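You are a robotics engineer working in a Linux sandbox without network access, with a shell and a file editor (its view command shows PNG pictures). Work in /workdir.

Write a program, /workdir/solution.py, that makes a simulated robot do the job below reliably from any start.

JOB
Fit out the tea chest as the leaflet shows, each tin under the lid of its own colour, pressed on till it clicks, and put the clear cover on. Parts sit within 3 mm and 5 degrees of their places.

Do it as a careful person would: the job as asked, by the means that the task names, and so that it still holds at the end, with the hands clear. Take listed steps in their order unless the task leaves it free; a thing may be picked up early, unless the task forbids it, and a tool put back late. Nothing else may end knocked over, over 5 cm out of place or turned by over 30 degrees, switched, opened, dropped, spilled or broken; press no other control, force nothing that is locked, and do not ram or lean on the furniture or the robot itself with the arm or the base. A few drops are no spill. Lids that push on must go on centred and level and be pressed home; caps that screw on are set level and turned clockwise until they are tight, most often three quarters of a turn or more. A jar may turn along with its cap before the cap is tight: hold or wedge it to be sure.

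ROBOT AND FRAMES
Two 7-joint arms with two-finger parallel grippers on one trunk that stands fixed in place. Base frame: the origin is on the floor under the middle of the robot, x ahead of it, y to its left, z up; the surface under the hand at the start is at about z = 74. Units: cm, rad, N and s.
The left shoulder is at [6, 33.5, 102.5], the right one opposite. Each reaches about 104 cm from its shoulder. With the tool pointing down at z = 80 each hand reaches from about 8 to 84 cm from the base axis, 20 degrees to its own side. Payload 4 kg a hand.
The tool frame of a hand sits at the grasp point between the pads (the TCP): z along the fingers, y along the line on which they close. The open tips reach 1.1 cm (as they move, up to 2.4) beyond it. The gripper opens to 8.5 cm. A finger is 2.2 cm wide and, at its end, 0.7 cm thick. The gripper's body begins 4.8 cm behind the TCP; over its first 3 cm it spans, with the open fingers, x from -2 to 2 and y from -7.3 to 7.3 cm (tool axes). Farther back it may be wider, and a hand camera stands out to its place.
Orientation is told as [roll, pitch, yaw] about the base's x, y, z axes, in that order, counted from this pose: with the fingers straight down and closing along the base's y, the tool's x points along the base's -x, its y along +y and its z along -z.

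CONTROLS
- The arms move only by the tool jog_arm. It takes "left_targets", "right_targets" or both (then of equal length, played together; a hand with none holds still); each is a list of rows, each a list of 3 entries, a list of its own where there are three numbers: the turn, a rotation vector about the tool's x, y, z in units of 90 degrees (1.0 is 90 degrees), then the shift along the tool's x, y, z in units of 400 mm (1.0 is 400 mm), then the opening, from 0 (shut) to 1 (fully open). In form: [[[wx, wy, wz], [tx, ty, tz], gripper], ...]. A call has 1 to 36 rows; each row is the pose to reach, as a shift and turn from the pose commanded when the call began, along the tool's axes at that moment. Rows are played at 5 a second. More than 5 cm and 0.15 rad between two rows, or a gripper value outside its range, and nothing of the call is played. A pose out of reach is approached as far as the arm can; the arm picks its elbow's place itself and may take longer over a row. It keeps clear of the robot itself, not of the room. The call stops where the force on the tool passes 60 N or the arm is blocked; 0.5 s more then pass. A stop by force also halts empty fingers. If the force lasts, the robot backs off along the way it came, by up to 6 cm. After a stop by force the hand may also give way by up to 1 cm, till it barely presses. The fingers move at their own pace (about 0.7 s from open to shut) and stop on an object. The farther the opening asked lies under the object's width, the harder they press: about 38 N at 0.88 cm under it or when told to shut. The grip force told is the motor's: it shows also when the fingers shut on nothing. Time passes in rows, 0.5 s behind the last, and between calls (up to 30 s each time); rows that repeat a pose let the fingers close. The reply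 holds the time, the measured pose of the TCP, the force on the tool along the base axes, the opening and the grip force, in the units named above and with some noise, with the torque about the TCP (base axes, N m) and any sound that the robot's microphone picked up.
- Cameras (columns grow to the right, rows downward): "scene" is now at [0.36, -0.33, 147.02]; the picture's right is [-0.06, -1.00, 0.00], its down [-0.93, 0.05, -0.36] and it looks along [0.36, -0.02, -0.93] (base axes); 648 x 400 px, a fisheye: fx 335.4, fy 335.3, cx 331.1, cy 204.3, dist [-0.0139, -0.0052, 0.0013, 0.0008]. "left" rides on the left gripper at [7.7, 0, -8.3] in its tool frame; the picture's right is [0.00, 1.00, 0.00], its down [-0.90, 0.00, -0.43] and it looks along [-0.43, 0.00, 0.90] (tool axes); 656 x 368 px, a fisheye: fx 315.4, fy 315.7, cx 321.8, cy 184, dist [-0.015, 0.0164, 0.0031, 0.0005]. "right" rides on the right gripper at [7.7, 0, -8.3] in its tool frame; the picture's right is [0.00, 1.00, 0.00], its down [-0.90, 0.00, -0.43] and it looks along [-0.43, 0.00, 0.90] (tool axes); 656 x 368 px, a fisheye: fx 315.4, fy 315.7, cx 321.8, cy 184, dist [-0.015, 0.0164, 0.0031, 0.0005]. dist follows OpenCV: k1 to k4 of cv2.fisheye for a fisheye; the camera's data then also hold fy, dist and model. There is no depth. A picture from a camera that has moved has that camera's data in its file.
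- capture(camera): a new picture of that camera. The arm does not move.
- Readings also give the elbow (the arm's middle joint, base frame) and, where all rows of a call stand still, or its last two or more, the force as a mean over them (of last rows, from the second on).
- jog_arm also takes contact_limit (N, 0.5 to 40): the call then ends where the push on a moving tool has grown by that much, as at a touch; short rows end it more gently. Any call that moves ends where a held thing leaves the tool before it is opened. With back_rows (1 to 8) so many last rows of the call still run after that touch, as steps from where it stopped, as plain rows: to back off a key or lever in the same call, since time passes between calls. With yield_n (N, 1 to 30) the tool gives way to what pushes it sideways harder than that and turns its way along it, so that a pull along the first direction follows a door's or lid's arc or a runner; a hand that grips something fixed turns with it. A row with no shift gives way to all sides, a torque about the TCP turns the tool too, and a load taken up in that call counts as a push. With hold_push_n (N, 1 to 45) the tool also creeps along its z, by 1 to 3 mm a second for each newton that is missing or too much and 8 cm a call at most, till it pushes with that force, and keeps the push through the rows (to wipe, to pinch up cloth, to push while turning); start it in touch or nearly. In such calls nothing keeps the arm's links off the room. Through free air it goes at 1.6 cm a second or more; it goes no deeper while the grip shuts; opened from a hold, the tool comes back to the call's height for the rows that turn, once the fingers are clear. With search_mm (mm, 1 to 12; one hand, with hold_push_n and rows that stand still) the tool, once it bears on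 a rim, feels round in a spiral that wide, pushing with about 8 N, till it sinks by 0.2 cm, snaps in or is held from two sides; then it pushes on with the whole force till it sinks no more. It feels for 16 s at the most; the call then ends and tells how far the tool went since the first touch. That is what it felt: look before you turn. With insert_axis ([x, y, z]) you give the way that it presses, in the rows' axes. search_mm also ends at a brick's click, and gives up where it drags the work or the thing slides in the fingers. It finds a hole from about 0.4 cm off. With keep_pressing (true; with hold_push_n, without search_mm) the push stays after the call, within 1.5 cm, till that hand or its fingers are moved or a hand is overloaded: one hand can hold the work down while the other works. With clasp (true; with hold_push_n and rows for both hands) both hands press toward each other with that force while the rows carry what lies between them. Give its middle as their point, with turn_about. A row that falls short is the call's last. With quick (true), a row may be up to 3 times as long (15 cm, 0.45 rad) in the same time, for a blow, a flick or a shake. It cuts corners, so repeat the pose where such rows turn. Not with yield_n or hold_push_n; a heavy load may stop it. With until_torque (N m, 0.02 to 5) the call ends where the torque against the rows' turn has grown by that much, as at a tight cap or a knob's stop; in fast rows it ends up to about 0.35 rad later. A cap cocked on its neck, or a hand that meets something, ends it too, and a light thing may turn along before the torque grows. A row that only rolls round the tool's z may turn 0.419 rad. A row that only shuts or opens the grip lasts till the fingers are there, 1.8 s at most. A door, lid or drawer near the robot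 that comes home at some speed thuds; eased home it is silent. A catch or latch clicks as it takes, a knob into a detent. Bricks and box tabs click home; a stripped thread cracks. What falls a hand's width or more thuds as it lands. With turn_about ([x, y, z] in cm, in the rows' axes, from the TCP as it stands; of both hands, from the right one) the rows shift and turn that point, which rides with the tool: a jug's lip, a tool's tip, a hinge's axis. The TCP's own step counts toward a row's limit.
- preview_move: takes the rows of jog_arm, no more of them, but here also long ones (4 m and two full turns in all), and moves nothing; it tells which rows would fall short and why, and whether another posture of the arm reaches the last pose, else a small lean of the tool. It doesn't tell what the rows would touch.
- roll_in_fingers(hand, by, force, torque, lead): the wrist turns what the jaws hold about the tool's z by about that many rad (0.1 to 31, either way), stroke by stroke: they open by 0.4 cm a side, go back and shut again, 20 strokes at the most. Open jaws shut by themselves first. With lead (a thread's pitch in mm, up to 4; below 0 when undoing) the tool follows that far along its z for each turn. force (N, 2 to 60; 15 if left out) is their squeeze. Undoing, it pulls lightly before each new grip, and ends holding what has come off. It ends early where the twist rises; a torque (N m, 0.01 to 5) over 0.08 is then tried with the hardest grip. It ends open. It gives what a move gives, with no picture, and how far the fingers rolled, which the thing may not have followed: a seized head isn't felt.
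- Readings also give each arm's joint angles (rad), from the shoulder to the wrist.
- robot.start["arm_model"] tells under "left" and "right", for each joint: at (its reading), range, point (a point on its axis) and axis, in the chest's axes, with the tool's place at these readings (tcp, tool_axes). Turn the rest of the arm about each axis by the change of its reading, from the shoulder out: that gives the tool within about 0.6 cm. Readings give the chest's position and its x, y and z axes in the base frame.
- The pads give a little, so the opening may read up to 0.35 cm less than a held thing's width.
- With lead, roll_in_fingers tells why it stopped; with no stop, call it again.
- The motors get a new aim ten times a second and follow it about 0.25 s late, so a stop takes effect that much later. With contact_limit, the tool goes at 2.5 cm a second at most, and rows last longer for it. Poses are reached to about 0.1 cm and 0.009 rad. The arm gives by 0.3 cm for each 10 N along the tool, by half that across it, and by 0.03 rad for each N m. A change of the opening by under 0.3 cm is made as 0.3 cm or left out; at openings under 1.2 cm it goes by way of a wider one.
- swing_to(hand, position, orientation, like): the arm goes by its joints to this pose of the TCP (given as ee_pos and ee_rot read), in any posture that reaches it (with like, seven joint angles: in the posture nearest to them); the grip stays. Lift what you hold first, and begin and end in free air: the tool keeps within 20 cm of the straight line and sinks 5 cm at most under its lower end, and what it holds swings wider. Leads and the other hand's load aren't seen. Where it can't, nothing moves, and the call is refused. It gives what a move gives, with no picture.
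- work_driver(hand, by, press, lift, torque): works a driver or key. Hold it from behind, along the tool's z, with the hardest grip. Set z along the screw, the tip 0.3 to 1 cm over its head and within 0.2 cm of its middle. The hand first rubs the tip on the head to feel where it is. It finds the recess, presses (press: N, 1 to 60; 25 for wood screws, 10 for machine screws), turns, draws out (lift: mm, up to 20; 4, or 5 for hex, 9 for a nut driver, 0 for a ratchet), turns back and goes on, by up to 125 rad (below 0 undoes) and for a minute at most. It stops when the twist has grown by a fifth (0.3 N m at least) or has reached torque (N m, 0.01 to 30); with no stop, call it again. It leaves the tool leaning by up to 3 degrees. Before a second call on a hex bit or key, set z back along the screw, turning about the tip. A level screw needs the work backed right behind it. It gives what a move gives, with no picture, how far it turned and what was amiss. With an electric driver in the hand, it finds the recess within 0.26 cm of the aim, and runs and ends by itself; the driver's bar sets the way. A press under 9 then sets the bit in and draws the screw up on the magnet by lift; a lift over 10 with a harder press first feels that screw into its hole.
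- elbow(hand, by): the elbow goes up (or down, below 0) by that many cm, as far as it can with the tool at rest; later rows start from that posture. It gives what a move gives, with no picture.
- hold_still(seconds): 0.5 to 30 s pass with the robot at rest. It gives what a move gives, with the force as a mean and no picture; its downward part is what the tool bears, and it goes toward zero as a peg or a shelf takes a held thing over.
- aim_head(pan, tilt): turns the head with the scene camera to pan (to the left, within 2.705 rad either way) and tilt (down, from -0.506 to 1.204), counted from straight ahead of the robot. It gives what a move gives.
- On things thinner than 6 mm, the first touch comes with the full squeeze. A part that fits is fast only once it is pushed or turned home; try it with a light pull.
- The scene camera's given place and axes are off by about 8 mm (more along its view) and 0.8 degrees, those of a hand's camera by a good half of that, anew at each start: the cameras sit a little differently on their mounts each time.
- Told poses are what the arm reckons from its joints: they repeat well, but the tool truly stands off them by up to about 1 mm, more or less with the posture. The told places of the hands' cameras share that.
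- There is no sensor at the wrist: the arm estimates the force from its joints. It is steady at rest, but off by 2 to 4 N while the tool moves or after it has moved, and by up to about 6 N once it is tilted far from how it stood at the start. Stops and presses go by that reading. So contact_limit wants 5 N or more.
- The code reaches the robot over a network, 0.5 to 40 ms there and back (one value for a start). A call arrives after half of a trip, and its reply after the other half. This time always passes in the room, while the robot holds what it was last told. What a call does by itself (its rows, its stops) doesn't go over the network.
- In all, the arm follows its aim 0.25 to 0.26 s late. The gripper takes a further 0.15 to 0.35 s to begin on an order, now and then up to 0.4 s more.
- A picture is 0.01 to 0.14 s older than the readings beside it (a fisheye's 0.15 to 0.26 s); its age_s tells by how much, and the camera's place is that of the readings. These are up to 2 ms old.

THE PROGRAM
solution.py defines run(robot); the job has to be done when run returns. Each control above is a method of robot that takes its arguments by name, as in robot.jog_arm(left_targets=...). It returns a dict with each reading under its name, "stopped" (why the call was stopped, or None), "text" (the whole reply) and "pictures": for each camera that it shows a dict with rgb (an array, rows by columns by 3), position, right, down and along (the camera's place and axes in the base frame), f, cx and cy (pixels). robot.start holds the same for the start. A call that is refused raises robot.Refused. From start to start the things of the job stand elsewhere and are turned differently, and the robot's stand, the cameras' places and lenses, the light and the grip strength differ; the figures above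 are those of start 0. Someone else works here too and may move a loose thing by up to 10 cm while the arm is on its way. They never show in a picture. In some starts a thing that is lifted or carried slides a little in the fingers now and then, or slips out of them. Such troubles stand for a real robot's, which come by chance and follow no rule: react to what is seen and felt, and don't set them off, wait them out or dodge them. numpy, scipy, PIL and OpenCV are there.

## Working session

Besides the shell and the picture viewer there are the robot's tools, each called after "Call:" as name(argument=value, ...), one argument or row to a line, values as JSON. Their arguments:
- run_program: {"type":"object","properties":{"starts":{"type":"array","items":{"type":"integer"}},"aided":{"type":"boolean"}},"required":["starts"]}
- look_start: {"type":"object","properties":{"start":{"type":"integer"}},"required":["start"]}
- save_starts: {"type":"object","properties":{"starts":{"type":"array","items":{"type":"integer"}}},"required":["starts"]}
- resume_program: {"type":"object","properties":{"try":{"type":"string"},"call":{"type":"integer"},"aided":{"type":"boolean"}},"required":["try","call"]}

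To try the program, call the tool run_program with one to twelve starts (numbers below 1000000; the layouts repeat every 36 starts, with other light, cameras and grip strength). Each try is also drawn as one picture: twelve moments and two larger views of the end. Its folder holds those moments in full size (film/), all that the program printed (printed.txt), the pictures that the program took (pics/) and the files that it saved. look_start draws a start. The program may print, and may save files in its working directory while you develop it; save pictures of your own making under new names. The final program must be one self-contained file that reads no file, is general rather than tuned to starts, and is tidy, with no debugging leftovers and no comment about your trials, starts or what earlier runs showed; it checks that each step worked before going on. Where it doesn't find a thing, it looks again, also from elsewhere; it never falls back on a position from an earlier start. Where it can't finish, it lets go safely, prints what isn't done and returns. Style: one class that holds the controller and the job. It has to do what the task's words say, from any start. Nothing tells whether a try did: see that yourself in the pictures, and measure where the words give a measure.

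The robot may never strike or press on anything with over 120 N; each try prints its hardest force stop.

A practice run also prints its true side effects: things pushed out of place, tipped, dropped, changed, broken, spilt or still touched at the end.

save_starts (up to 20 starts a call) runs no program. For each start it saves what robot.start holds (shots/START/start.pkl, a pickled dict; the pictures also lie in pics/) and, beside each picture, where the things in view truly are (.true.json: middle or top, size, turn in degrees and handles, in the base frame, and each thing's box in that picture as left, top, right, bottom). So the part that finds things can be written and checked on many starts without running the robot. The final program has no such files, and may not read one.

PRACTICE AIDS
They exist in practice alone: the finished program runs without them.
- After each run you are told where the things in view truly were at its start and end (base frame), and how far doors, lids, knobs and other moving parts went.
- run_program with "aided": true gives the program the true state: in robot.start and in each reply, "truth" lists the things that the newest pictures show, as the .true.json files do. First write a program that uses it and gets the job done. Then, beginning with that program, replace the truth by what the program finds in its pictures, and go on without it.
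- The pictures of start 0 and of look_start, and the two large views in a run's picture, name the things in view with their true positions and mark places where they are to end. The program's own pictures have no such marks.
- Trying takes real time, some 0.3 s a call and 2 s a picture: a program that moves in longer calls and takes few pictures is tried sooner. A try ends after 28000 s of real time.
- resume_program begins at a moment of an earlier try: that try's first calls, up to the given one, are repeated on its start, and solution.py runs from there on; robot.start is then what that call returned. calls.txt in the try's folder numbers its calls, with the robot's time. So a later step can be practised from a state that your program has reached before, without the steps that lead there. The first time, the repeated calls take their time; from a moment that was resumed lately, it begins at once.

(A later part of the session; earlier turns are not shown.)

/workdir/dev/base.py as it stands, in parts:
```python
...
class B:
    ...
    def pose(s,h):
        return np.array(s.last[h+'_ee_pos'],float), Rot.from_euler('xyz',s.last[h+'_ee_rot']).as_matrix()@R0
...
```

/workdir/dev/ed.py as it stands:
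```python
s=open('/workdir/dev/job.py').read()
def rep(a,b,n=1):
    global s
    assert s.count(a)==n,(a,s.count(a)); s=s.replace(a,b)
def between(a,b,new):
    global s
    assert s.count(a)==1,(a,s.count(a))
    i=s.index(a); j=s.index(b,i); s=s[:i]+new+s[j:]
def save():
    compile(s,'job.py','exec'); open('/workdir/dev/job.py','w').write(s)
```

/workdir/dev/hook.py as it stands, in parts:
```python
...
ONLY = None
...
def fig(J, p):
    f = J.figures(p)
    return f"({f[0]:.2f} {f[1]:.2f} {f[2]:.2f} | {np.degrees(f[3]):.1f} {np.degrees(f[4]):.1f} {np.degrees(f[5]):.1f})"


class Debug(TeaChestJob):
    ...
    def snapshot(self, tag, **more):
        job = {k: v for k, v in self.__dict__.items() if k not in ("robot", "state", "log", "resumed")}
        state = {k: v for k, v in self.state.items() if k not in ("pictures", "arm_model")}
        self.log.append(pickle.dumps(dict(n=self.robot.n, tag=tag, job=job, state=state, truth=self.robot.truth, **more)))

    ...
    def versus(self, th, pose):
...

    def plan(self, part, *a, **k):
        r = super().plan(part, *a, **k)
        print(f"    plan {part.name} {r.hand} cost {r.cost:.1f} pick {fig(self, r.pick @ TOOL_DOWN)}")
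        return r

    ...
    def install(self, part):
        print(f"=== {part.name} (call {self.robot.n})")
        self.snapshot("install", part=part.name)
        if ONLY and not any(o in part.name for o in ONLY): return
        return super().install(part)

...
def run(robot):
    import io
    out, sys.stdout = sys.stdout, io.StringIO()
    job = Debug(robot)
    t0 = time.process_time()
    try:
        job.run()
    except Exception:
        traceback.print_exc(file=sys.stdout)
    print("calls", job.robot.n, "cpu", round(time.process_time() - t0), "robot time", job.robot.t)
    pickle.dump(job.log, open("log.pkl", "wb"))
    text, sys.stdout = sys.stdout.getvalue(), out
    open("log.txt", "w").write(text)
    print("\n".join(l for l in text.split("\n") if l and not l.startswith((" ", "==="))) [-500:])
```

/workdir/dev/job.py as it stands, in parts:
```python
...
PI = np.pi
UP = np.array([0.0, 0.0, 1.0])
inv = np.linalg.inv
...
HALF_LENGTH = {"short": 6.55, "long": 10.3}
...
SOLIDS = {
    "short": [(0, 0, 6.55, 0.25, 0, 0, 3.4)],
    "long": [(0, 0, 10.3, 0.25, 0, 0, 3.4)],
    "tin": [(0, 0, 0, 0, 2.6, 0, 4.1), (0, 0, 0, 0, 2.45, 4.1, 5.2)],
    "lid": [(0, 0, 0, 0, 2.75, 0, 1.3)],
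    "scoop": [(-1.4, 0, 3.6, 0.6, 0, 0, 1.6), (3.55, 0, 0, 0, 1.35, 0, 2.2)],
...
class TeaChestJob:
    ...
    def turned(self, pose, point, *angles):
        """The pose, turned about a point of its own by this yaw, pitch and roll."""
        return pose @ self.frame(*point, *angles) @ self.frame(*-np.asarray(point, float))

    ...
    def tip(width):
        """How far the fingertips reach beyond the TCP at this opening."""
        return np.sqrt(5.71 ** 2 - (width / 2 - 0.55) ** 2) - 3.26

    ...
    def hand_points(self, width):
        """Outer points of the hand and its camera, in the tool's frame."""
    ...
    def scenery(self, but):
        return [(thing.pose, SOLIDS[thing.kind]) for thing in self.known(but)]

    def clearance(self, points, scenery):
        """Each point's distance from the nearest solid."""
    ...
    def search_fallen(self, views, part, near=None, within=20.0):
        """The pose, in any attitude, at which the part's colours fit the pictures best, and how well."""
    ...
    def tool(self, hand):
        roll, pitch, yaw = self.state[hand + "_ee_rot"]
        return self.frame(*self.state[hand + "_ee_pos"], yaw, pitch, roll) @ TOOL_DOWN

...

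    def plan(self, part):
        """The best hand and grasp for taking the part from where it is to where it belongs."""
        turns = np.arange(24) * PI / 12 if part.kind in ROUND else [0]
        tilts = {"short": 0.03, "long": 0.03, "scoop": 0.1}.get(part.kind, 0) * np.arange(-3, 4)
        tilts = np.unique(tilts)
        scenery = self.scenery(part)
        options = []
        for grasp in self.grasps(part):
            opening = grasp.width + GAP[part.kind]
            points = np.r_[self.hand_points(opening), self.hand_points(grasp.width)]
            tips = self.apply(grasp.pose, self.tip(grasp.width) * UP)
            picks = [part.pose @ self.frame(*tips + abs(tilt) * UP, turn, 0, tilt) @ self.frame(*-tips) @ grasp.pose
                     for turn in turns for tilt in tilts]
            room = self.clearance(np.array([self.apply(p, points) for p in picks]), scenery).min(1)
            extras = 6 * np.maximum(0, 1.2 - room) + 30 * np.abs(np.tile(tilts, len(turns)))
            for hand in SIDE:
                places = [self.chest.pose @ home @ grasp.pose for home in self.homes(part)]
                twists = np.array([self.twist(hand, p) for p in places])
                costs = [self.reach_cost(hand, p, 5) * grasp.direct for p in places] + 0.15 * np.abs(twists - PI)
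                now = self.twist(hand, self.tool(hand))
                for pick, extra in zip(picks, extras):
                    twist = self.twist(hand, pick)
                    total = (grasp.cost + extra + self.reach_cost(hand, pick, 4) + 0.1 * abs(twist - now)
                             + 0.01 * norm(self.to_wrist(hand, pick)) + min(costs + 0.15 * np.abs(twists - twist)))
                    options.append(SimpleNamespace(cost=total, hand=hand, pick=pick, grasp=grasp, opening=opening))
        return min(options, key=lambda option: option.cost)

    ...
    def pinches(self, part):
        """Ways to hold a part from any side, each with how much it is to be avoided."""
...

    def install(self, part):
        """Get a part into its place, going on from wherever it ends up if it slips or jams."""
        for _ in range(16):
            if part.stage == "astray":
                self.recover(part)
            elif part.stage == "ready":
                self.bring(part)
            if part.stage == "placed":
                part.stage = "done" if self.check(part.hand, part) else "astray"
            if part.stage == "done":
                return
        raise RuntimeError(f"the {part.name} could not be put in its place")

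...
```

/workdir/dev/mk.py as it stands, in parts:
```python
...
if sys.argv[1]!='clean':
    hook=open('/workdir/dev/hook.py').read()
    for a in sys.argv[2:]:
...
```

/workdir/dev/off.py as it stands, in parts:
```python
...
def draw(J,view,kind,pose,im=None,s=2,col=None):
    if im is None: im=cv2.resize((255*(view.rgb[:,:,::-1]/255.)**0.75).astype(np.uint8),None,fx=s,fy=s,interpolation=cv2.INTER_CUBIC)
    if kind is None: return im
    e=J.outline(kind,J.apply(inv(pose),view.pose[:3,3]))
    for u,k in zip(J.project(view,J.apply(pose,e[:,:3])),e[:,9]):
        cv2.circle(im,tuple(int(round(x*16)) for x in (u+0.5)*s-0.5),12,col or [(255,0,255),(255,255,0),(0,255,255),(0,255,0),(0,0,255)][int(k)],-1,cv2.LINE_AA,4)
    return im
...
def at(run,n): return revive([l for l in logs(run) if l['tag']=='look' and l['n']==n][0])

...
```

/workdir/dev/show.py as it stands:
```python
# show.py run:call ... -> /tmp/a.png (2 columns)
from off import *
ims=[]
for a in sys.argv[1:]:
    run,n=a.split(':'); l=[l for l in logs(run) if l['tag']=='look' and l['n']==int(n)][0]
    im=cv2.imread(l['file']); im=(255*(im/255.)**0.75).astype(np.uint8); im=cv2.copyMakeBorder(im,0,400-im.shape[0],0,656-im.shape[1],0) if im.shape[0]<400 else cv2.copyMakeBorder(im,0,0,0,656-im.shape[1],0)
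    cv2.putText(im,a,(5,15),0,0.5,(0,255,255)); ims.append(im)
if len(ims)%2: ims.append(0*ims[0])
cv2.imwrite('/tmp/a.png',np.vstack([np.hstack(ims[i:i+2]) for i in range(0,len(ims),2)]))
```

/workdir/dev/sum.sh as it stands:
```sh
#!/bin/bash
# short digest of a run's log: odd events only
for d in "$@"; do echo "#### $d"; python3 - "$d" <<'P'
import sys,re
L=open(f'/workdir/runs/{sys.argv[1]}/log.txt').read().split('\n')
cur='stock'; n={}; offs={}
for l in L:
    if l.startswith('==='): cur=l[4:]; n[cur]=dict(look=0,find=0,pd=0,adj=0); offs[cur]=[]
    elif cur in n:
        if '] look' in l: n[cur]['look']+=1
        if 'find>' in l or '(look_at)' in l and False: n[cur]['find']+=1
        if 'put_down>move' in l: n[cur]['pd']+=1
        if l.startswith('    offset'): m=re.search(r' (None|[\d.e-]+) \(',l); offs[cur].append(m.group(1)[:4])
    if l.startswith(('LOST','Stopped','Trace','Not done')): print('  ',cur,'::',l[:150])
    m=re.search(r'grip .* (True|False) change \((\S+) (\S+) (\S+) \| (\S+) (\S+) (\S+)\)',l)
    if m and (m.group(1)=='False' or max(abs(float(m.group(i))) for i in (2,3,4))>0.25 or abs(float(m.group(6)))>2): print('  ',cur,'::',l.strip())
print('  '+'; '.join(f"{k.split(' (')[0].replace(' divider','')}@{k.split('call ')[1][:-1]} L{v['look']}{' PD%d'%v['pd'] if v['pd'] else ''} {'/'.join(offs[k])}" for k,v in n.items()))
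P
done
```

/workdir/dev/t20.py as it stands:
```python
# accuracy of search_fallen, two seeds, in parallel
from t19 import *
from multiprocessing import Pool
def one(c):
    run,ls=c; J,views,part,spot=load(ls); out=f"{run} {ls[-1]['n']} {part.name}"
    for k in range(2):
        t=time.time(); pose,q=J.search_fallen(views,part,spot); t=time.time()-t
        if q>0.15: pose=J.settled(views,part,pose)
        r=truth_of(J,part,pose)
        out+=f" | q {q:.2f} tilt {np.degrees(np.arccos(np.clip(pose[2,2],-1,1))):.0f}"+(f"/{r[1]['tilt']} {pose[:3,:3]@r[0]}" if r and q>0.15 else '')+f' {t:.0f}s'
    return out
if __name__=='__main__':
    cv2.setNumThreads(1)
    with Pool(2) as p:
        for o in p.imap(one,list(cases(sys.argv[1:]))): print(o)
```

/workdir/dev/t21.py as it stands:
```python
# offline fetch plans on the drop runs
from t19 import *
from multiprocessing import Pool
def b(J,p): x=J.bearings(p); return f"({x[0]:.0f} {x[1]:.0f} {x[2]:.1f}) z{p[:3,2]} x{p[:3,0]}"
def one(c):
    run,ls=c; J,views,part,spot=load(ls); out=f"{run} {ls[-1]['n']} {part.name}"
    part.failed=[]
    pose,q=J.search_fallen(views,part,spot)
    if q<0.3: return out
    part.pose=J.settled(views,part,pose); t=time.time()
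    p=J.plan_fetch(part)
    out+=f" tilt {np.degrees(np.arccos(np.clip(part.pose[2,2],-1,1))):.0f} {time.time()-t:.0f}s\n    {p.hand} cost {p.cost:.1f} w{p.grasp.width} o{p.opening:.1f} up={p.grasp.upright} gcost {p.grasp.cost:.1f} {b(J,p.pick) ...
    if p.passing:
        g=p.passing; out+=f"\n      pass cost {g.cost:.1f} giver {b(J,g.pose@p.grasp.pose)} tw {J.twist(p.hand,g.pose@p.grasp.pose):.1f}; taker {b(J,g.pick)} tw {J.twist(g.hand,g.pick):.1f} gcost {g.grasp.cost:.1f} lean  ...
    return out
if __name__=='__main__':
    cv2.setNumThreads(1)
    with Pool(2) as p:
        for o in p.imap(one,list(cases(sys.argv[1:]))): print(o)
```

```bash
cd /workdir/dev && python3 - <<'P'
from ed import *
between('''        scenery = [s for s in self.scenery(part) if self.clearance(part.pose[:3, 3], [s]) < 22]''','''        plans = []
        for option in sorted''','''        scenery = [s for s in self.scenery(part) if self.clearance(part.pose[:3, 3], [s]) < 22]
        options = []
        for width, group in itertools.groupby(self.pinches(part), lambda grasp: grasp.width):
            ways = []
            for grasp, tilt in itertools.product(group, (0, 0.25, 0.5) if width < 1.5 else (0,)):
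                pick = part.pose @ grasp.pose
                if pick[2, 2] < -0.45 and tilt < abs(pick[2, 1]) + 0.15:
                    pick = self.turned(pick, (self.tip(width) - 0.3) * UP, 0, 0, np.copysign(tilt, pick[2, 1]))
                    ways.append((grasp, pick, grasp.cost + 4 * (not grasp.upright) + 6 * tilt))
            picks = np.array([way[1] for way in ways]).reshape(-1, 4, 4)
            shut, above = self.room(picks, self.hand_points(width), scenery)
            for gap in (1.2, 2.4):
                points = self.hand_points(width + gap)
                room = np.minimum(shut, self.room(picks, points, scenery)[0])
                own = self.room(picks, points, [(part.pose, SOLIDS[part.kind])])[0]
                extras = (4 * np.maximum(0, 0.8 - room) + 30 * np.maximum(0, 0.1 - np.minimum(room, own))
                          + 60 * np.maximum(0, 0.05 - above) + 3 * (1 + picks[:, 2, 2]) + 1.5 * (gap < 2))
                options += [SimpleNamespace(cost=cost + extra, pick=pick, grasp=grasp, opening=width + gap)
                            for (grasp, pick, cost), extra in zip(ways, extras)]
''')
save()
P
python3 - <<'P'
import re
s=open('/workdir/dev/hook.py').read()
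s=s.replace('''    def install(self, part):''','''    def search_fallen(self, views, part, *a):
        r = super().search_fallen(views, part, *a)
        print(f"    search_fallen {part.name} {r[1]:.2f} {fig(self, r[0])}{self.versus(part, r[0])}")
        return r

    def survey(self, hand, point, *a):
        self.dropped = (self.current.name, [p is self.current for p in self.parts].index(True), point) if hasattr(self, "current") else None
        if self.dropped is None: del self.dropped
        return super().survey(hand, point, *a)

    def find_fallen(self, part):
        super().find_fallen(part)
        print(f"   FOUND {part.name} call {self.robot.n} tilt {np.degrees(np.arccos(np.clip(part.pose[2, 2], -1, 1))):.0f} {fig(self, part.pose)}{self.versus(part, part.pose)}")

    def plan_fetch(self, part):
        self.snapshot("fetch", part=part.name)
        p = super().plan_fetch(part)
        print(f"   FETCH {p.hand} cost {p.cost:.1f} w{p.grasp.width} o{p.opening:.1f} g{p.grasp.cost:.1f} z{p.pick[:3, 2]}" + (f" pass {p.passing.cost:.1f}" if p.passing else ""))
        return p

    def grab(self, part, plan, start=None):
        r = super().grab(part, plan, start)
        if not r: print(f"   MISSED {part.name} call {self.robot.n}")
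        return r

    def install(self, part):
        self.current = part''')
s=s.replace('''    def plan(self, part, *a, **k):
        r = super().plan(part, *a, **k)''','''    def plan(self, part):
        r = super().plan(part)''')
s=s.replace("if ONLY and not any(o in part.name for o in ONLY): return","if part.stage == 'done' or ONLY and not any(o in part.name for o in ONLY): return")
s=s.replace('''[-500:])''','''[-300:])''').replace('l.startswith((" ", "==="))','l.startswith((" ", "===", "LOST"))')
open('/workdir/dev/hook.py','w').write(s)
s=open('/workdir/dev/sum.sh').read()
s=s.replace("if l.startswith(('LOST','Stopped','Trace','Not done')): print('  ',cur,'::',l[:150])","if l.startswith(('LOST','Stopped','Trace','Not done','   FOUND','   FETCH','   MISSED','The ')): print('  ',l.strip()[:130])\n    if '!!' in l and 'contact_limit' not in l and 'hold_push' not in l and 'heard' not in l.split('!!')[1][:8]: print('     ',l.split(' L ')[0].split(' R ')[0].strip(),l.split('!!')[1][:110])")
open('/workdir/dev/sum.sh','w').write(s)
P
cat > x5.py <<'P'

class Debug(Debug):
    """let parts go on the way to the chest, to practise the recovery"""
    CHANCE = 0.6
    def jog(self, hand, poses, **options):
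        part = self.held[hand]
        names = [fr.name for fr in traceback.extract_stack()]
        if part and "line_up" in names and "travel" in names and not hasattr(part, "let_go"):
            part.let_go = True
            rng = np.random.default_rng(int(time.time() * 1000))
            if rng.random() < self.CHANCE:
                poses = list(poses)
                k = int(rng.integers(0, max(1, len(poses) - 5)) * rng.choice([0.4, 1]))
                back, rows = inv(self.tool(hand)), []
                for i, p in enumerate(poses[:k + 4]):
                    step = back @ p
                    rows.append([(Rotation.from_matrix(step[:3, :3]).as_rotvec() / (PI / 2)).tolist(), (step[:3, 3] / 40).tolist(),
                                 float((self.opening[hand] if i < k else part.grasp.width + 0.8) / 8.5)])
                try:
                    self.state = self.robot.jog_arm(**{hand + "_targets": rows})
                    self.opening[hand] = part.grasp.width + 0.8
                    return False
                except self.robot.Refused:
                    pass
        return super().jog(hand, poses, **options)

    def install(self, part):
        try:
            super().install(part)
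        except RuntimeError as e:
            print("Stopped", e)
            if part.kind in HALF_LENGTH: raise
            part.pose = None
            if part.kind == "tin": self.lids[part.colour].stage = "done"
P
OMP_NUM_THREADS=1 python3 t21.py 015_start10 | head -4; cd ..; python3 dev/mk.py dbg extra=/workdir/dev/x5.py
```

```text
015_start10 46 short divider tilt 28 14s
    left cost 7.8 w0.5 o2.9 up=True gcost 2.3 (69 27 78.6) z[ 0.02 -0.01 -1.  ] x[-0.11 -0.99  0.  ]
015_start10 64 short divider tilt 90 8s
    right cost 7.8 w3.4 o5.8 up=False gcost 2.3 (31 22 76.4) z[-0. -0. -1.] x[-0.19  0.98 -0.  ]
ok 1721
```

Call:
run_program(
  starts=[1,3],
  aided=true,
)

```text
start 1: the program ran to its end; ended at 2934 s after 1464 calls; force stops 0; side effects: none; picture: runs/018_start1/film.png
truly, at the start (base frame, cm): tea chest middle [45.4, -6.9, 76.1], turned 16.0 degrees; short divider middle [71.4, 27.2, 77.5], turned -91.0 degrees; short divider middle [74.4, 27.1, 77.5], turned -91.0 degrees; short divider middle [77.4, 27.1, 77.5], turned -91.0 degrees; long divider middle [80.4, 27.1, 77.5], turned -91.0 degrees; red tea tin middle [62.9, 19.9, 76.6], turned 146.0 degrees; green tea tin middle [36.4, 13.2, 76.6], turned -74.0 degrees; yellow tea tin middle [47.6, 21.4, 76.6], turned 11.0 degrees; blue tea tin middle [46.3, 37.4, 76.6], turned -65.0 degrees; white tea tin middle [60.8, 37.8, 76.6], turned 45.0 degrees; purple tea tin middle [77.3, 5.8, 76.6], turned -143.0 degrees; tea scoop middle [71.7, -5.6, 75.1], turned 114.0 degrees; clear chest cover middle [83.3, -39.6, 77.0], turned -110.0 degrees; red tin lid middle [60.7, -46.4, 74.6], turned 47.0 degrees; green tin lid middle [62.5, -35.9, 74.6], turned -64.0 degrees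; yellow tin lid middle [54.8, -26.4, 74.6], turned -87.0 degrees
truly, at the end (base frame, cm): tea chest middle [45.5, -6.9, 76.1], turned 16.0 degrees; short divider middle [40.2, -8.4, 76.4], turned 106.0 degrees; short divider middle [46.4, -6.5, 76.4], turned -74.0 degrees; short divider middle [52.7, -4.7, 76.4], turned -74.0 degrees; long divider middle [44.8, -7.0, 78.1], turned 16.0 degrees; red tea tin middle [36.1, -6.2, 77.3], turned 111.0 degrees; green tea tin middle [42.3, -4.6, 77.3], turned -91.0 degrees; yellow tea tin middle [48.7, -2.7, 77.3], turned -13.0 degrees; blue tea tin middle [37.9, -12.5, 77.3], turned -122.0 degrees; white tea tin middle [44.3, -10.5, 77.3], turned -17.0 degrees; purple tea tin middle [50.5, -8.8, 77.3], turned -156.0 degrees; tea scoop middle [55.3, -4.0, 75.8], turned 17.0 degrees; clear chest cover middle [45.6, -6.8, 79.8], turned 16.0 degrees; red tin lid middle [36.1, -6.2, 79.7], turned 104.0 degrees; green tin lid middle [42.3, -4.6, 79.6], turned -129.0 degrees; yellow tin lid middle [39.0, -42.0, 74.6], turned -8.0 degrees
Stopped the yellow lid could not be put in its place
Stopped the white lid could not be put in its place
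Stopped the purple lid could not be put in its place
Not done: yellow lid, white lid, purple lid
calls 1464 cpu 465 robot time 2933.6

start 3: the program ran to its end; ended at 1421 s after 655 calls; force stops 0; side effects: none; picture: runs/018_start3/film.png
truly, at the start (base frame, cm): tea chest middle [58.0, 3.4, 76.1], turned -95.0 degrees; short divider middle [64.0, 31.8, 77.5], turned -90.0 degrees; short divider middle [67.0, 31.8, 77.5], turned -90.0 degrees; short divider middle [70.0, 31.8, 77.5], turned -90.0 degrees; long divider middle [73.0, 31.8, 77.5], turned -90.0 degrees; red tea tin middle [38.0, 7.6, 76.6], turned 20.0 degrees; green tea tin middle [57.3, 25.6, 76.6], turned -174.0 degrees; yellow tea tin middle [28.4, 24.9, 76.6], turned -15.0 degrees; blue tea tin middle [47.0, 52.6, 76.6], turned 179.0 degrees; white tea tin middle [54.1, 38.7, 76.6], turned 176.0 degrees; purple tea tin middle [40.8, 22.4, 76.6], turned -12.0 degrees; tea scoop middle [72.3, -3.2, 75.1], turned -4.0 degrees; clear chest cover middle [74.4, -35.7, 77.0], turned 93.0 degrees; red tin lid middle [58.8, -28.3, 74.6], turned 83.0 degrees; green tin lid middle [49.1, -33.8, 74.6], turned -132.0 degrees; yellow tin lid middle [36.6, -3.6, 74.6], turned -103.0 degrees
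truly, at the end (base frame, cm): tea chest middle [58.0, 3.4, 76.1], turned -95.0 degrees; short divider middle [58.4, 9.0, 76.4], turned 175.0 degrees; short divider middle [57.9, 2.5, 76.4], turned 175.0 degrees; short divider middle [57.3, -4.0, 76.4], turned 175.0 degrees; long divider middle [58.1, 5.2, 76.4], turned -95.0 degrees; red tea tin middle [61.9, 12.1, 77.3], turned 29.0 degrees; green tea tin middle [61.4, 5.5, 77.3], turned -55.0 degrees; yellow tea tin middle [60.7, -1.1, 77.3], turned -38.0 degrees; blue tea tin middle [55.5, 12.5, 77.3], turned 130.0 degrees; white tea tin middle [54.9, 6.1, 77.3], turned 138.0 degrees; purple tea tin middle [54.3, -0.4, 77.3], turned -34.0 degrees; tea scoop middle [57.1, -6.7, 75.8], turned -95.0 degrees; clear chest cover middle [58.1, 3.4, 79.8], turned 85.0 degrees; red tin lid middle [61.9, 12.1, 79.6], turned 131.0 degrees; green tin lid middle [61.4, 5.5, 79.6], turned -92.0 degrees; yellow tin lid middle [60.7, -1.1, 79.6], turned -107.0 degrees
The tea chest is fitted out.
calls 655 cpu 249 robot time 1420.8
```

```bash
cd /workdir; dev/sum.sh 018_start{1,3} | cut -c1-400 | awk 'NR<=75 || /####/ {print} /#### 018_start3/{f=1} f&&NR>75{print}' | head -140
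```

```text
#### 018_start1
   LOST short divider call 36 at (59.39 13.63 90.39 | 27.1 -0.1 179.8)
   FOUND short divider call 52 tilt 1 (64.48 19.48 79.19 | -126.7 0.4 0.4) err[-0.04 -0.03 -0.01] 0.3deg
   FETCH left cost 0.6 w0.5 o2.9 g0.0 z[ 0.01  0.   -1.  ]
   FOUND short divider call 69 tilt 0 (36.03 26.97 74.00 | 179.9 0.0 0.0) err[ 0.03 -0.03  0.  ] -0.1deg
      [89] t207 pick>move 3  stopped in row 3 (left hand): the held thing left the tool
   LOST short divider call 90 at (74.39 27.13 86.15 | -90.8 0.3 -179.8)
   FOUND short divider call 98 tilt 3 (74.27 27.09 75.95 | 89.1 -0.3 2.9) err[-0.14 -0.12  0.15] 0.1deg
   FETCH left cost 4.7 w0.5 o1.7 g1.0 z[-0.05  0.01 -1.  ]
   FOUND short divider call 116 tilt 0 (35.94 26.94 74.00 | -15.3 -0.0 -0.0) err[-0.06 -0.06  0.  ] -0.3deg
   LOST long divider call 152 at (58.07 7.73 90.82 | -56.2 -1.4 -178.3)
   FOUND long divider call 160 tilt 0 (59.81 11.66 74.00 | 144.9 0.0 0.0) err[-0.09 -0.04  0.  ] -0.1deg
   long divider (call 144) :: grip long divider False change (0.00 0.00 0.00 | 0.0 0.0 0.0)
   LOST yellow tin call 220 at (47.84 14.51 92.26 | -12.6 -0.5 179.8)
   FOUND yellow tin call 236 tilt 0 (42.31 21.66 74.00 | -63.5 0.0 0.0) err[ 0.01 -0.04  0.  ]
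   MISSED yellow tin call 253
   MISSED yellow tin call 258
   MISSED yellow tin call 263
   LOST purple tin call 301 at (70.78 2.54 92.59 | -7.1 -11.3 -179.7)
   FOUND purple tin call 317 tilt 0 (80.41 1.88 74.00 | 14.8 0.0 0.0) err[-0.09 -0.02  0.  ]
   LOST green lid call 370 at (54.70 -25.45 88.80 | 33.6 -0.2 180.0)
   FOUND green lid call 378 tilt 0 (59.48 -31.35 74.00 | 133.6 0.0 0.0) err[-0.02  0.05  0.05]
   FOUND green lid call 422 tilt 0 (39.00 -41.98 74.00 | 165.0 0.0 0.0) err[0.   0.02 0.05]
   FOUND green lid call 466 tilt 0 (39.10 -42.02 74.00 | 0.5 0.0 0.0) err[ 0.1  -0.02  0.05]
   FOUND green lid call 510 tilt 0 (39.08 -42.00 74.00 | -99.7 0.0 0.0) err[ 0.08 -0.    0.05]
   FOUND yellow lid call 590 tilt 0 (39.00 -42.03 74.00 | -111.8 0.0 0.0) err[ 0.   -0.03  0.05]
   FOUND yellow lid call 634 tilt 0 (36.00 -41.95 74.00 | -32.6 0.0 0.0) err[-0.    0.05  0.05]
   yellow lid (call 546) :: grip yellow lid False change (0.00 0.00 0.00 | -0.0 0.0 0.0)
   yellow lid (call 546) :: grip yellow lid False change (0.00 0.00 0.00 | 0.0 0.0 0.0)
   yellow lid (call 546) :: grip yellow lid False change (0.00 0.00 0.00 | -0.0 0.0 0.0)
   FOUND yellow lid call 682 tilt 0 (39.05 -42.02 74.00 | 20.6 0.0 0.0) err[ 0.05 -0.02  0.05]
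   FOUND yellow lid call 723 tilt 0 (38.98 -42.05 74.00 | -5.0 0.0 0.0) err[-0.02 -0.05  0.05]
   FOUND yellow lid call 767 tilt 0 (39.08 -42.03 74.00 | 77.7 0.0 -0.0) err[0.08 0.07 0.05]
   Stopped the yellow lid could not be put in its place
   LOST blue lid call 793 at (39.93 -15.51 89.48 | 58.1 -0.2 179.8)
   FOUND blue lid call 801 tilt 152 (48.46 -16.73 76.35 | -79.5 27.9 -180.0)
   FETCH right cost 9.9 w5.5 o7.9 g0.0 z[ 0.01 -0.04 -1.  ] pass 3.4
   MISSED blue lid call 811
   FOUND blue lid call 825 tilt 0 (56.59 -24.08 74.00 | -166.1 0.0 0.0)
   LOST white lid call 852 at (42.98 -25.11 88.49 | -45.8 -0.1 -179.8)
   FOUND white lid call 860 tilt 0 (43.24 -28.27 74.00 | -42.9 0.0 0.0)
   FOUND white lid call 901 tilt 0 (57.06 -23.97 74.00 | -157.3 0.0 0.0)
   FOUND white lid call 945 tilt 0 (57.01 -24.06 74.00 | 69.0 0.0 0.0)
   FOUND white lid call 983 tilt 0 (57.08 -24.04 74.00 | 129.7 0.0 0.0)
   FOUND white lid call 1024 tilt 0 (56.96 -24.05 74.00 | -133.6 0.0 0.0)
   Stopped the white lid could not be put in its place
   LOST purple lid call 1065 at (50.67 -27.47 88.83 | 35.4 -0.1 179.9)
   FOUND purple lid call 1073 tilt 0 (50.98 -35.83 74.00 | 35.6 0.0 0.0)
   MISSED purple lid call 1112
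   MISSED purple lid call 1129
   MISSED purple lid call 1146
   MISSED purple lid call 1167
   MISSED purple lid call 1184
   MISSED purple lid call 1197
   MISSED purple lid call 1218
   MISSED purple lid call 1235
   MISSED purple lid call 1252
   MISSED purple lid call 1273
   MISSED purple lid call 1294
   MISSED purple lid call 1311
   MISSED purple lid call 1328
   Stopped the purple lid could not be put in its place
   LOST scoop call 1336 at (69.02 -4.81 89.97 | -5.9 -5.9 175.7)
   FOUND scoop call 1344 tilt 180 (68.84 -8.18 76.20 | 164.8 0.0 -180.0) err[-0.06  0.02  0.1 ] -1.2deg truetilt 177
   FETCH right cost 9.2 w1.2 o3.6 g0.0 z[-0. -0. -1.] pass 4.5
   FOUND scoop call 1369 tilt 8 (51.15 21.00 73.87 | 60.2 -5.1 -6.1) err[-0.    0.08 -0.14] 0.2deg
   FETCH left cost 2.3 w1.2 o3.6 g1.8 z[ 0.14  0.02 -0.99]
   FOUND scoop call 1387 tilt 0 (51.03 21.08 74.00 | 164.1 -0.0 0.0) err[-0.17  0.08  0.  ] -0.9deg
      [1394] t2788 line_up>travel 18  stopped in row 5 (left hand): the held thing left the tool
   LOST scoop call 1395 at (54.73 17.92 89.35 | -19.6 -1.0 179.2)
   FOUND scoop call 1403 tilt 0 (51.08 21.03 74.00 | 164.8 -0.0 0.0) err[-0.11  0.03  0.  ] -0.2deg
   LOST cover call 1426 at (73.16 -30.34 94.29 | 12.0 -10.6 177.6)
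   FOUND cover call 1434 tilt 0 (77.12 -34.73 74.00 | 91.4 -0.0 0.0) err[ 0.02 -0.03  0.  ] 1.4deg
   Not done: yellow lid, white lid, purple lid
  short@28 L16 PD1 0.02; short@83 L12 PD1 0.06; short@130 L3 0.05; long@144 L12 0.25; red tin@183 L3 0.12; green tin@198 L3 0.08; yellow tin@212 L15 0.18/0.17/0.18/0.18; blue tin@265 L3 0.08; white tin@279 L3 0.11; purple tin@293 L12 0.03; red lid@331 L4 0.31/0.05; green lid@362 L34 PD7 0.16; yellow lid@546 L44 PD11 ; blue lid@785 L12 PD1 0.05; white lid@844 L41 PD10 ; purple lid@1057 L106 PD1 ; s
#### 018_start3
#### 018_start3
   LOST short divider call 49 at (58.70 4.91 90.38 | 3.2 -0.2 180.0)
   FOUND short divider call 57 tilt 89 (60.45 10.45 78.25 | 24.5 1.2 -88.7) err[ 0.05  0.09 -0.12] -0.5deg truetilt 90
   FETCH left cost 9.5 w3.4 o5.8 g1.5 z[-0.26 -0.1  -0.96] pass 0.7
   FOUND short divider call 82 tilt 0 (36.00 -44.96 74.00 | 45.0 -0.0 0.0) err[-0.1   0.04  0.  ] -0.0deg
   LOST short divider call 105 at (64.72 16.83 90.31 | 50.7 -0.1 180.0)
   FOUND short divider call 113 tilt 87 (67.72 23.42 75.97 | -93.1 15.8 -86.5) err[ 0.01 -0.   -0.13] -0.1deg truetilt 91
   FETCH left cost 7.9 w3.4 o5.8 g1.4 z[ 0.06  0.01 -1.  ] pass 1.5
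   FOUND short divider call 139 tilt 0 (36.04 -45.06 74.00 | -15.1 -0.0 -0.0) err[-0.06  0.04  0.  ] -0.1deg
   LOST long divider call 162 at (66.48 21.99 90.35 | 88.1 0.1 -179.9)
   FOUND long divider call 170 tilt 90 (69.77 26.59 77.01 | -93.8 0.6 90.1) err[-0.03  0.1  -0.09] 0.2deg truetilt 90
   FETCH left cost 5.8 w3.4 o5.8 g0.3 z[ 0.    0.01 -1.  ] pass 0.8
   FOUND long divider call 194 tilt 0 (36.03 -44.86 74.00 | 60.0 -0.0 0.0) err[-0.07  0.04  0.  ] 0.0deg
   LOST green tin call 232 at (58.61 18.88 92.36 | -36.3 0.0 179.9)
   FOUND green tin call 240 tilt 90 (57.39 20.42 76.58 | 165.5 90.0 -180.0) err[-0.09 -0.03 -0.02] truetilt 90
   FETCH left cost 8.0 w5.05 o7.4 g2.3 z[ 0.13 -0.53 -0.84] pass 0.7
   FOUND green tin call 264 tilt 0 (36.14 -36.01 74.00 | 48.2 0.0 0.0) err[0.04 0.09 0.  ]
   LOST yellow tin call 287 at (28.41 24.95 92.34 | -44.5 0.0 -179.8)
   FOUND yellow tin call 295 tilt 0 (29.41 24.16 74.00 | 42.4 0.0 0.0) err[ 0.01 -0.04  0.  ]
   LOST purple tin call 345 at (42.44 19.52 92.39 | -31.1 0.0 179.7)
   FOUND purple tin call 353 tilt 0 (43.50 21.39 74.00 | 89.1 0.0 0.0) err[-0.1  -0.01  0.  ]
   LOST red lid call 376 at (58.93 -14.42 88.83 | -6.0 -4.7 179.8)
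   FOUND red lid call 384 tilt 0 (58.87 -22.46 74.00 | -97.0 0.0 0.0) err[-0.03  0.04  0.05]
   MISSED red lid call 389
   LOST green lid call 428 at (52.41 -21.28 88.90 | 12.6 0.1 180.0)
   FOUND green lid call 436 tilt 0 (50.66 -27.80 74.00 | 70.4 0.0 0.0) err[-0.04  0.    0.05]
   LOST white lid call 508 at (58.91 -32.45 88.41 | -3.7 -0.2 -179.9)
   FOUND white lid call 516 tilt 0 (59.86 -35.77 74.00 | 45.8 0.0 -0.0)
   LOST purple lid call 542 at (34.18 -20.42 88.36 | 22.5 0.1 -179.9)
   FOUND purple lid call 550 tilt 0 (34.32 -20.56 74.00 | 165.6 0.0 0.0)
   LOST scoop call 576 at (68.34 -6.82 89.67 | 67.0 0.9 -176.7)
   FOUND scoop call 584 tilt 90 (70.42 -3.21 75.04 | 40.1 -5.2 -90.0) err[ 0.01  0.33 -0.06] 89.1deg truetilt 90
   FETCH right cost 9.0 w1.6 o4.0 g1.1 z[ 0.07  0.06 -1.  ] pass 2.7
   FOUND scoop call 608 tilt 0 (45.07 29.89 74.00 | -59.4 -0.0 -0.0) err[ 0.07 -0.11  0.  ] 0.6deg
   LOST cover call 632 at (69.84 -23.04 93.57 | 90.5 -0.1 180.0)
   FOUND cover call 640 tilt 0 (71.70 -30.30 74.00 | 89.3 -0.0 0.0) err[-0.1 -0.   0. ] -1.7deg
   The tea chest is fitted out.
  short@27 L3 0.08; short@41 L12 PD1 0.02; short@96 L12 PD1 0.15; long@153 L12 PD1 0.11; red tin@209 L3 0.09; green tin@224 L12 PD1 0.02; yellow tin@278 L8 0.16; blue tin@309 L3 0.04; white tin@323 L3 0.10; purple tin@337 L8 0.03; red lid@367 L11 0.25/0.11; green lid@420 L9 0.23/0.06; yellow lid@464 L3 0.14; blue lid@482 L3 0.02; white lid@500 L8 0.09; purple lid@534 L8 0.09; scoop@568 L12 PD1 0.0
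```

```bash
cd /workdir && sed -n '/=== long divider/,/=== red tin/p' runs/018_start1/log.txt | grep -v "tin" | cut -c1-210 | tail -52; python3 dev/show.py 018_start1:160 018_start1:156 018_start1:169 018_start1:183 2>&1 | tail -1; grep -n "\] look" runs/018_start1/log.txt | awk -F'[][]' '$2>150 && $2<186 {printf $2" "}'
```

```text
    fit long divider 1.00 (59.98 11.68 74.00 | 144.8 0.0 0.0) err[ 0.08 -0.02  0.  ] -0.2deg
    fit long divider 0.62 (60.00 11.66 74.00 | 144.8 0.0 0.0) err[ 0.1  -0.04  0.  ] -0.2deg
    plan long divider right cost 1.1 pick (56.20 14.34 78.34 | -35.2 0.0 0.0)
  [164] t390 grab>travel 7  R [56.19 14.4  81.06] [-0.002, 0.005, -0.614] F[0.4, -0.4, 1.0] w1.92 g0.0
  [165] t392 grab>move 6 {'contact_limit': 10} R [56.24 14.31 78.31] [0.003, -0.003, -0.614] F[-1.2, -0.7, 0.4] w1.92 g0.2
  [166] t393 grab>set_opening 2  R [56.24 14.32 78.33] [0.003, -0.003, -0.614] F[-1.1, -0.6, 0.6] w0.47 g29.5
  [167] t394 pick>move 3  R [56.22 14.36 80.41] [0.003, -0.003, -0.614] F[0.1, 0.6, 0.8] w0.47 g28.9
  [168] t400 line_up>travel 24  R [47.93 -6.17 84.94] [0.002, 0.003, -2.857] F[-1.8, -0.4, -0.5] w0.47 g29.4
  [169] look right (line_up)
    fit long divider 0.00 (43.55 -7.51 80.60 | 16.3 -0.2 -0.1) err[-0.06 -0.01  0.  ] 0.3deg
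    fit long divider 0.00 (43.55 -7.51 80.16 | 16.3 -0.2 -0.1) err[-0.06 -0.01 -0.44] 0.3deg
    fit long divider 0.00 (43.55 -7.51 79.66 | 16.3 -0.3 -0.1) err[-0.06 -0.01 -0.94] 0.3deg
    grip long divider False change (0.00 0.00 0.00 | 0.0 0.0 0.0)
    fit chest 0.96 (45.61 -6.85 74.00 | 16.3 0.0 0.0) err[0.21 0.05 0.  ] 0.3deg
    fit chest 0.00 (45.87 -6.77 74.00 | 16.2 0.0 0.0) err[0.47 0.13 0.  ] 0.2deg
  [170] t402 look_at>travel 7  R [44.91 -7.07 95.26] [0.0, 0.295, -2.857] F[-0.4, 1.3, 0.8] w0.47 g28.7
  [171] look right (look_at)
    search chest 0.86 (45.00 -6.28 74.00 | -164.8 0.0 0.0) err[-0.4   0.62  0.  ] -0.8deg
    fit chest 0.95 (45.42 -6.88 74.00 | 16.3 0.0 0.0) err[0.02 0.02 0.  ] 0.3deg
    fit chest 0.94 (45.42 -6.88 74.00 | 16.3 0.0 0.0) err[0.02 0.02 0.  ] 0.3deg
    fit chest 0.92 (45.41 -6.88 74.00 | -163.7 0.0 0.0) err[0.01 0.02 0.  ] 0.3deg
    fit chest 0.94 (45.42 -6.88 74.00 | -163.7 0.0 0.0) err[0.02 0.02 0.  ] 0.3deg
  [172] t404 line_up>travel 6  R [48.06 -6.14 86.56] [-0.003, 0.004, -2.857] F[-1.7, -0.5, 0.2] w0.47 g29.2
  [173] look right (line_up)
    fit long divider 0.00 (43.68 -7.46 82.22 | 16.3 -0.3 0.2) err[-0.03 -0.06  0.32] 0.3deg truetilt 4
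    fit long divider 0.00 (43.69 -7.45 81.70 | 16.3 -0.5 0.2) err[-0.02 -0.06 -0.2 ] 0.3deg truetilt 4
    fit long divider 0.83 (43.70 -7.45 81.17 | 16.3 -0.6 0.2) err[-0.02 -0.06 -0.73] 0.3deg truetilt 4
    grip long divider True change (0.00 0.00 0.00 | -0.0 0.0 0.0)
    fit chest 0.96 (45.79 -6.80 74.00 | 16.3 0.0 0.0) err[0.39 0.1  0.  ] 0.3deg
    fit chest 0.97 (46.13 -6.70 74.00 | 16.3 0.0 0.0) err[0.73 0.2  0.  ] 0.3deg
  [174] t406 lower>move 4  R [48.77 -5.89 84.13] [0.002, -0.009, -2.857] F[-0.3, 0.7, -1.1] w0.47 g29.4
  [175] t411 place>lower 21 {'contact_limit': 8} R [48.82 -5.9  80.77] [-0.004, -0.005, -2.857] F[0.1, 0.3, 0.0] w0.47 g29.3  !! stopped in row 21 (right hand): touch
  [176] t412 release>set_opening 2  R [48.82 -5.9  80.76] [-0.004, -0.005, -2.857] F[0.2, 0.4, -0.9] w1.49 g0.0
  [177] t413 release>move 3  R [48.79 -5.93 84.3 ] [-0.004, -0.003, -2.857] F[0.8, -0.5, -1.2] w1.49 g0.1
  [178] t415 look_at>travel 6  R [42.59 -7.68 86.28] [0.003, 0.295, -2.857] F[0.2, 0.1, 1.5] w8.49 g0.0
  [179] look right (look_at)
    fit chest 0.17 (46.13 -6.68 74.00 | 16.3 0.0 0.0) err[0.73 0.22 0.  ] 0.3deg
    fit chest 0.19 (46.14 -6.68 74.00 | 16.3 0.0 0.0) err[0.74 0.22 0.  ] 0.3deg
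  [180] t417 look_at>travel 6  R [45.63 -6.89 95.28] [0.004, 0.302, -2.855] F[1.7, 0.6, 1.1] w8.49 g0.0
  [181] look right (look_at)
    search chest 0.86 (44.77 -6.50 74.00 | -163.6 0.0 0.0) err[-0.62  0.4   0.  ] 0.4deg
    fit chest 0.96 (45.46 -6.86 74.00 | 16.4 0.0 0.0) err[0.06 0.04 0.  ] 0.4deg
    fit chest 0.97 (45.46 -6.86 74.00 | 16.4 0.0 0.0) err[0.06 0.04 0.  ] 0.4deg
    fit chest 0.96 (45.46 -6.86 74.00 | -163.6 0.0 0.0) err[0.06 0.04 0.  ] 0.4deg
    fit chest 0.97 (45.46 -6.86 74.00 | -163.6 0.0 0.0) err[0.06 0.04 0.  ] 0.4deg
  [182] t420 look_at>travel 6  R [42.05 -7.77 87.27] [-0.005, 0.302, -2.859] F[0.2, 0.5, 1.2] w8.49 g0.1
  [183] look right (look_at)
    fit chest 0.91 (45.46 -6.85 74.00 | 16.3 0.0 0.0) err[0.06 0.05 0.  ] 0.3deg
    fit chest 0.91 (45.46 -6.84 74.00 | 16.3 0.0 0.0) err[0.06 0.06 0.  ] 0.3deg
    fit long divider 0.50 (43.43 -7.42 74.75 | 16.2 0.0 0.0) err[-0.97 -0.22 -1.65] 0.2deg
    fit long divider 0.50 (43.43 -7.42 74.75 | 16.2 0.0 0.0) err[-0.97 -0.22 -1.65] 0.2deg
    offset long divider 0.25741256488773817 (-2.11 0.02 0.75 | -0.1 0.0 0.0)
154 156 158 160 163 169 171 173 179 181 183 
```

```bash
cd /workdir && cat > /tmp/v.py <<'P'
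import sys; sys.path.insert(0,'/workdir/dev')
from off import *
ims=[]
for n in (169,173,183):
    J,v=at('018_start1',n); p=J.dividers[3]; a=draw(J,v,'chest',J.chest.pose); 
    a=draw(J,v,'long',v.tool@p.grip if p.pose is None else p.pose,a); ims.append(a[:, 250:1060])
cv2.imwrite('/tmp/a.png',np.hstack(ims))
P
python3 /tmp/v.py
```

```text
(no output)
```

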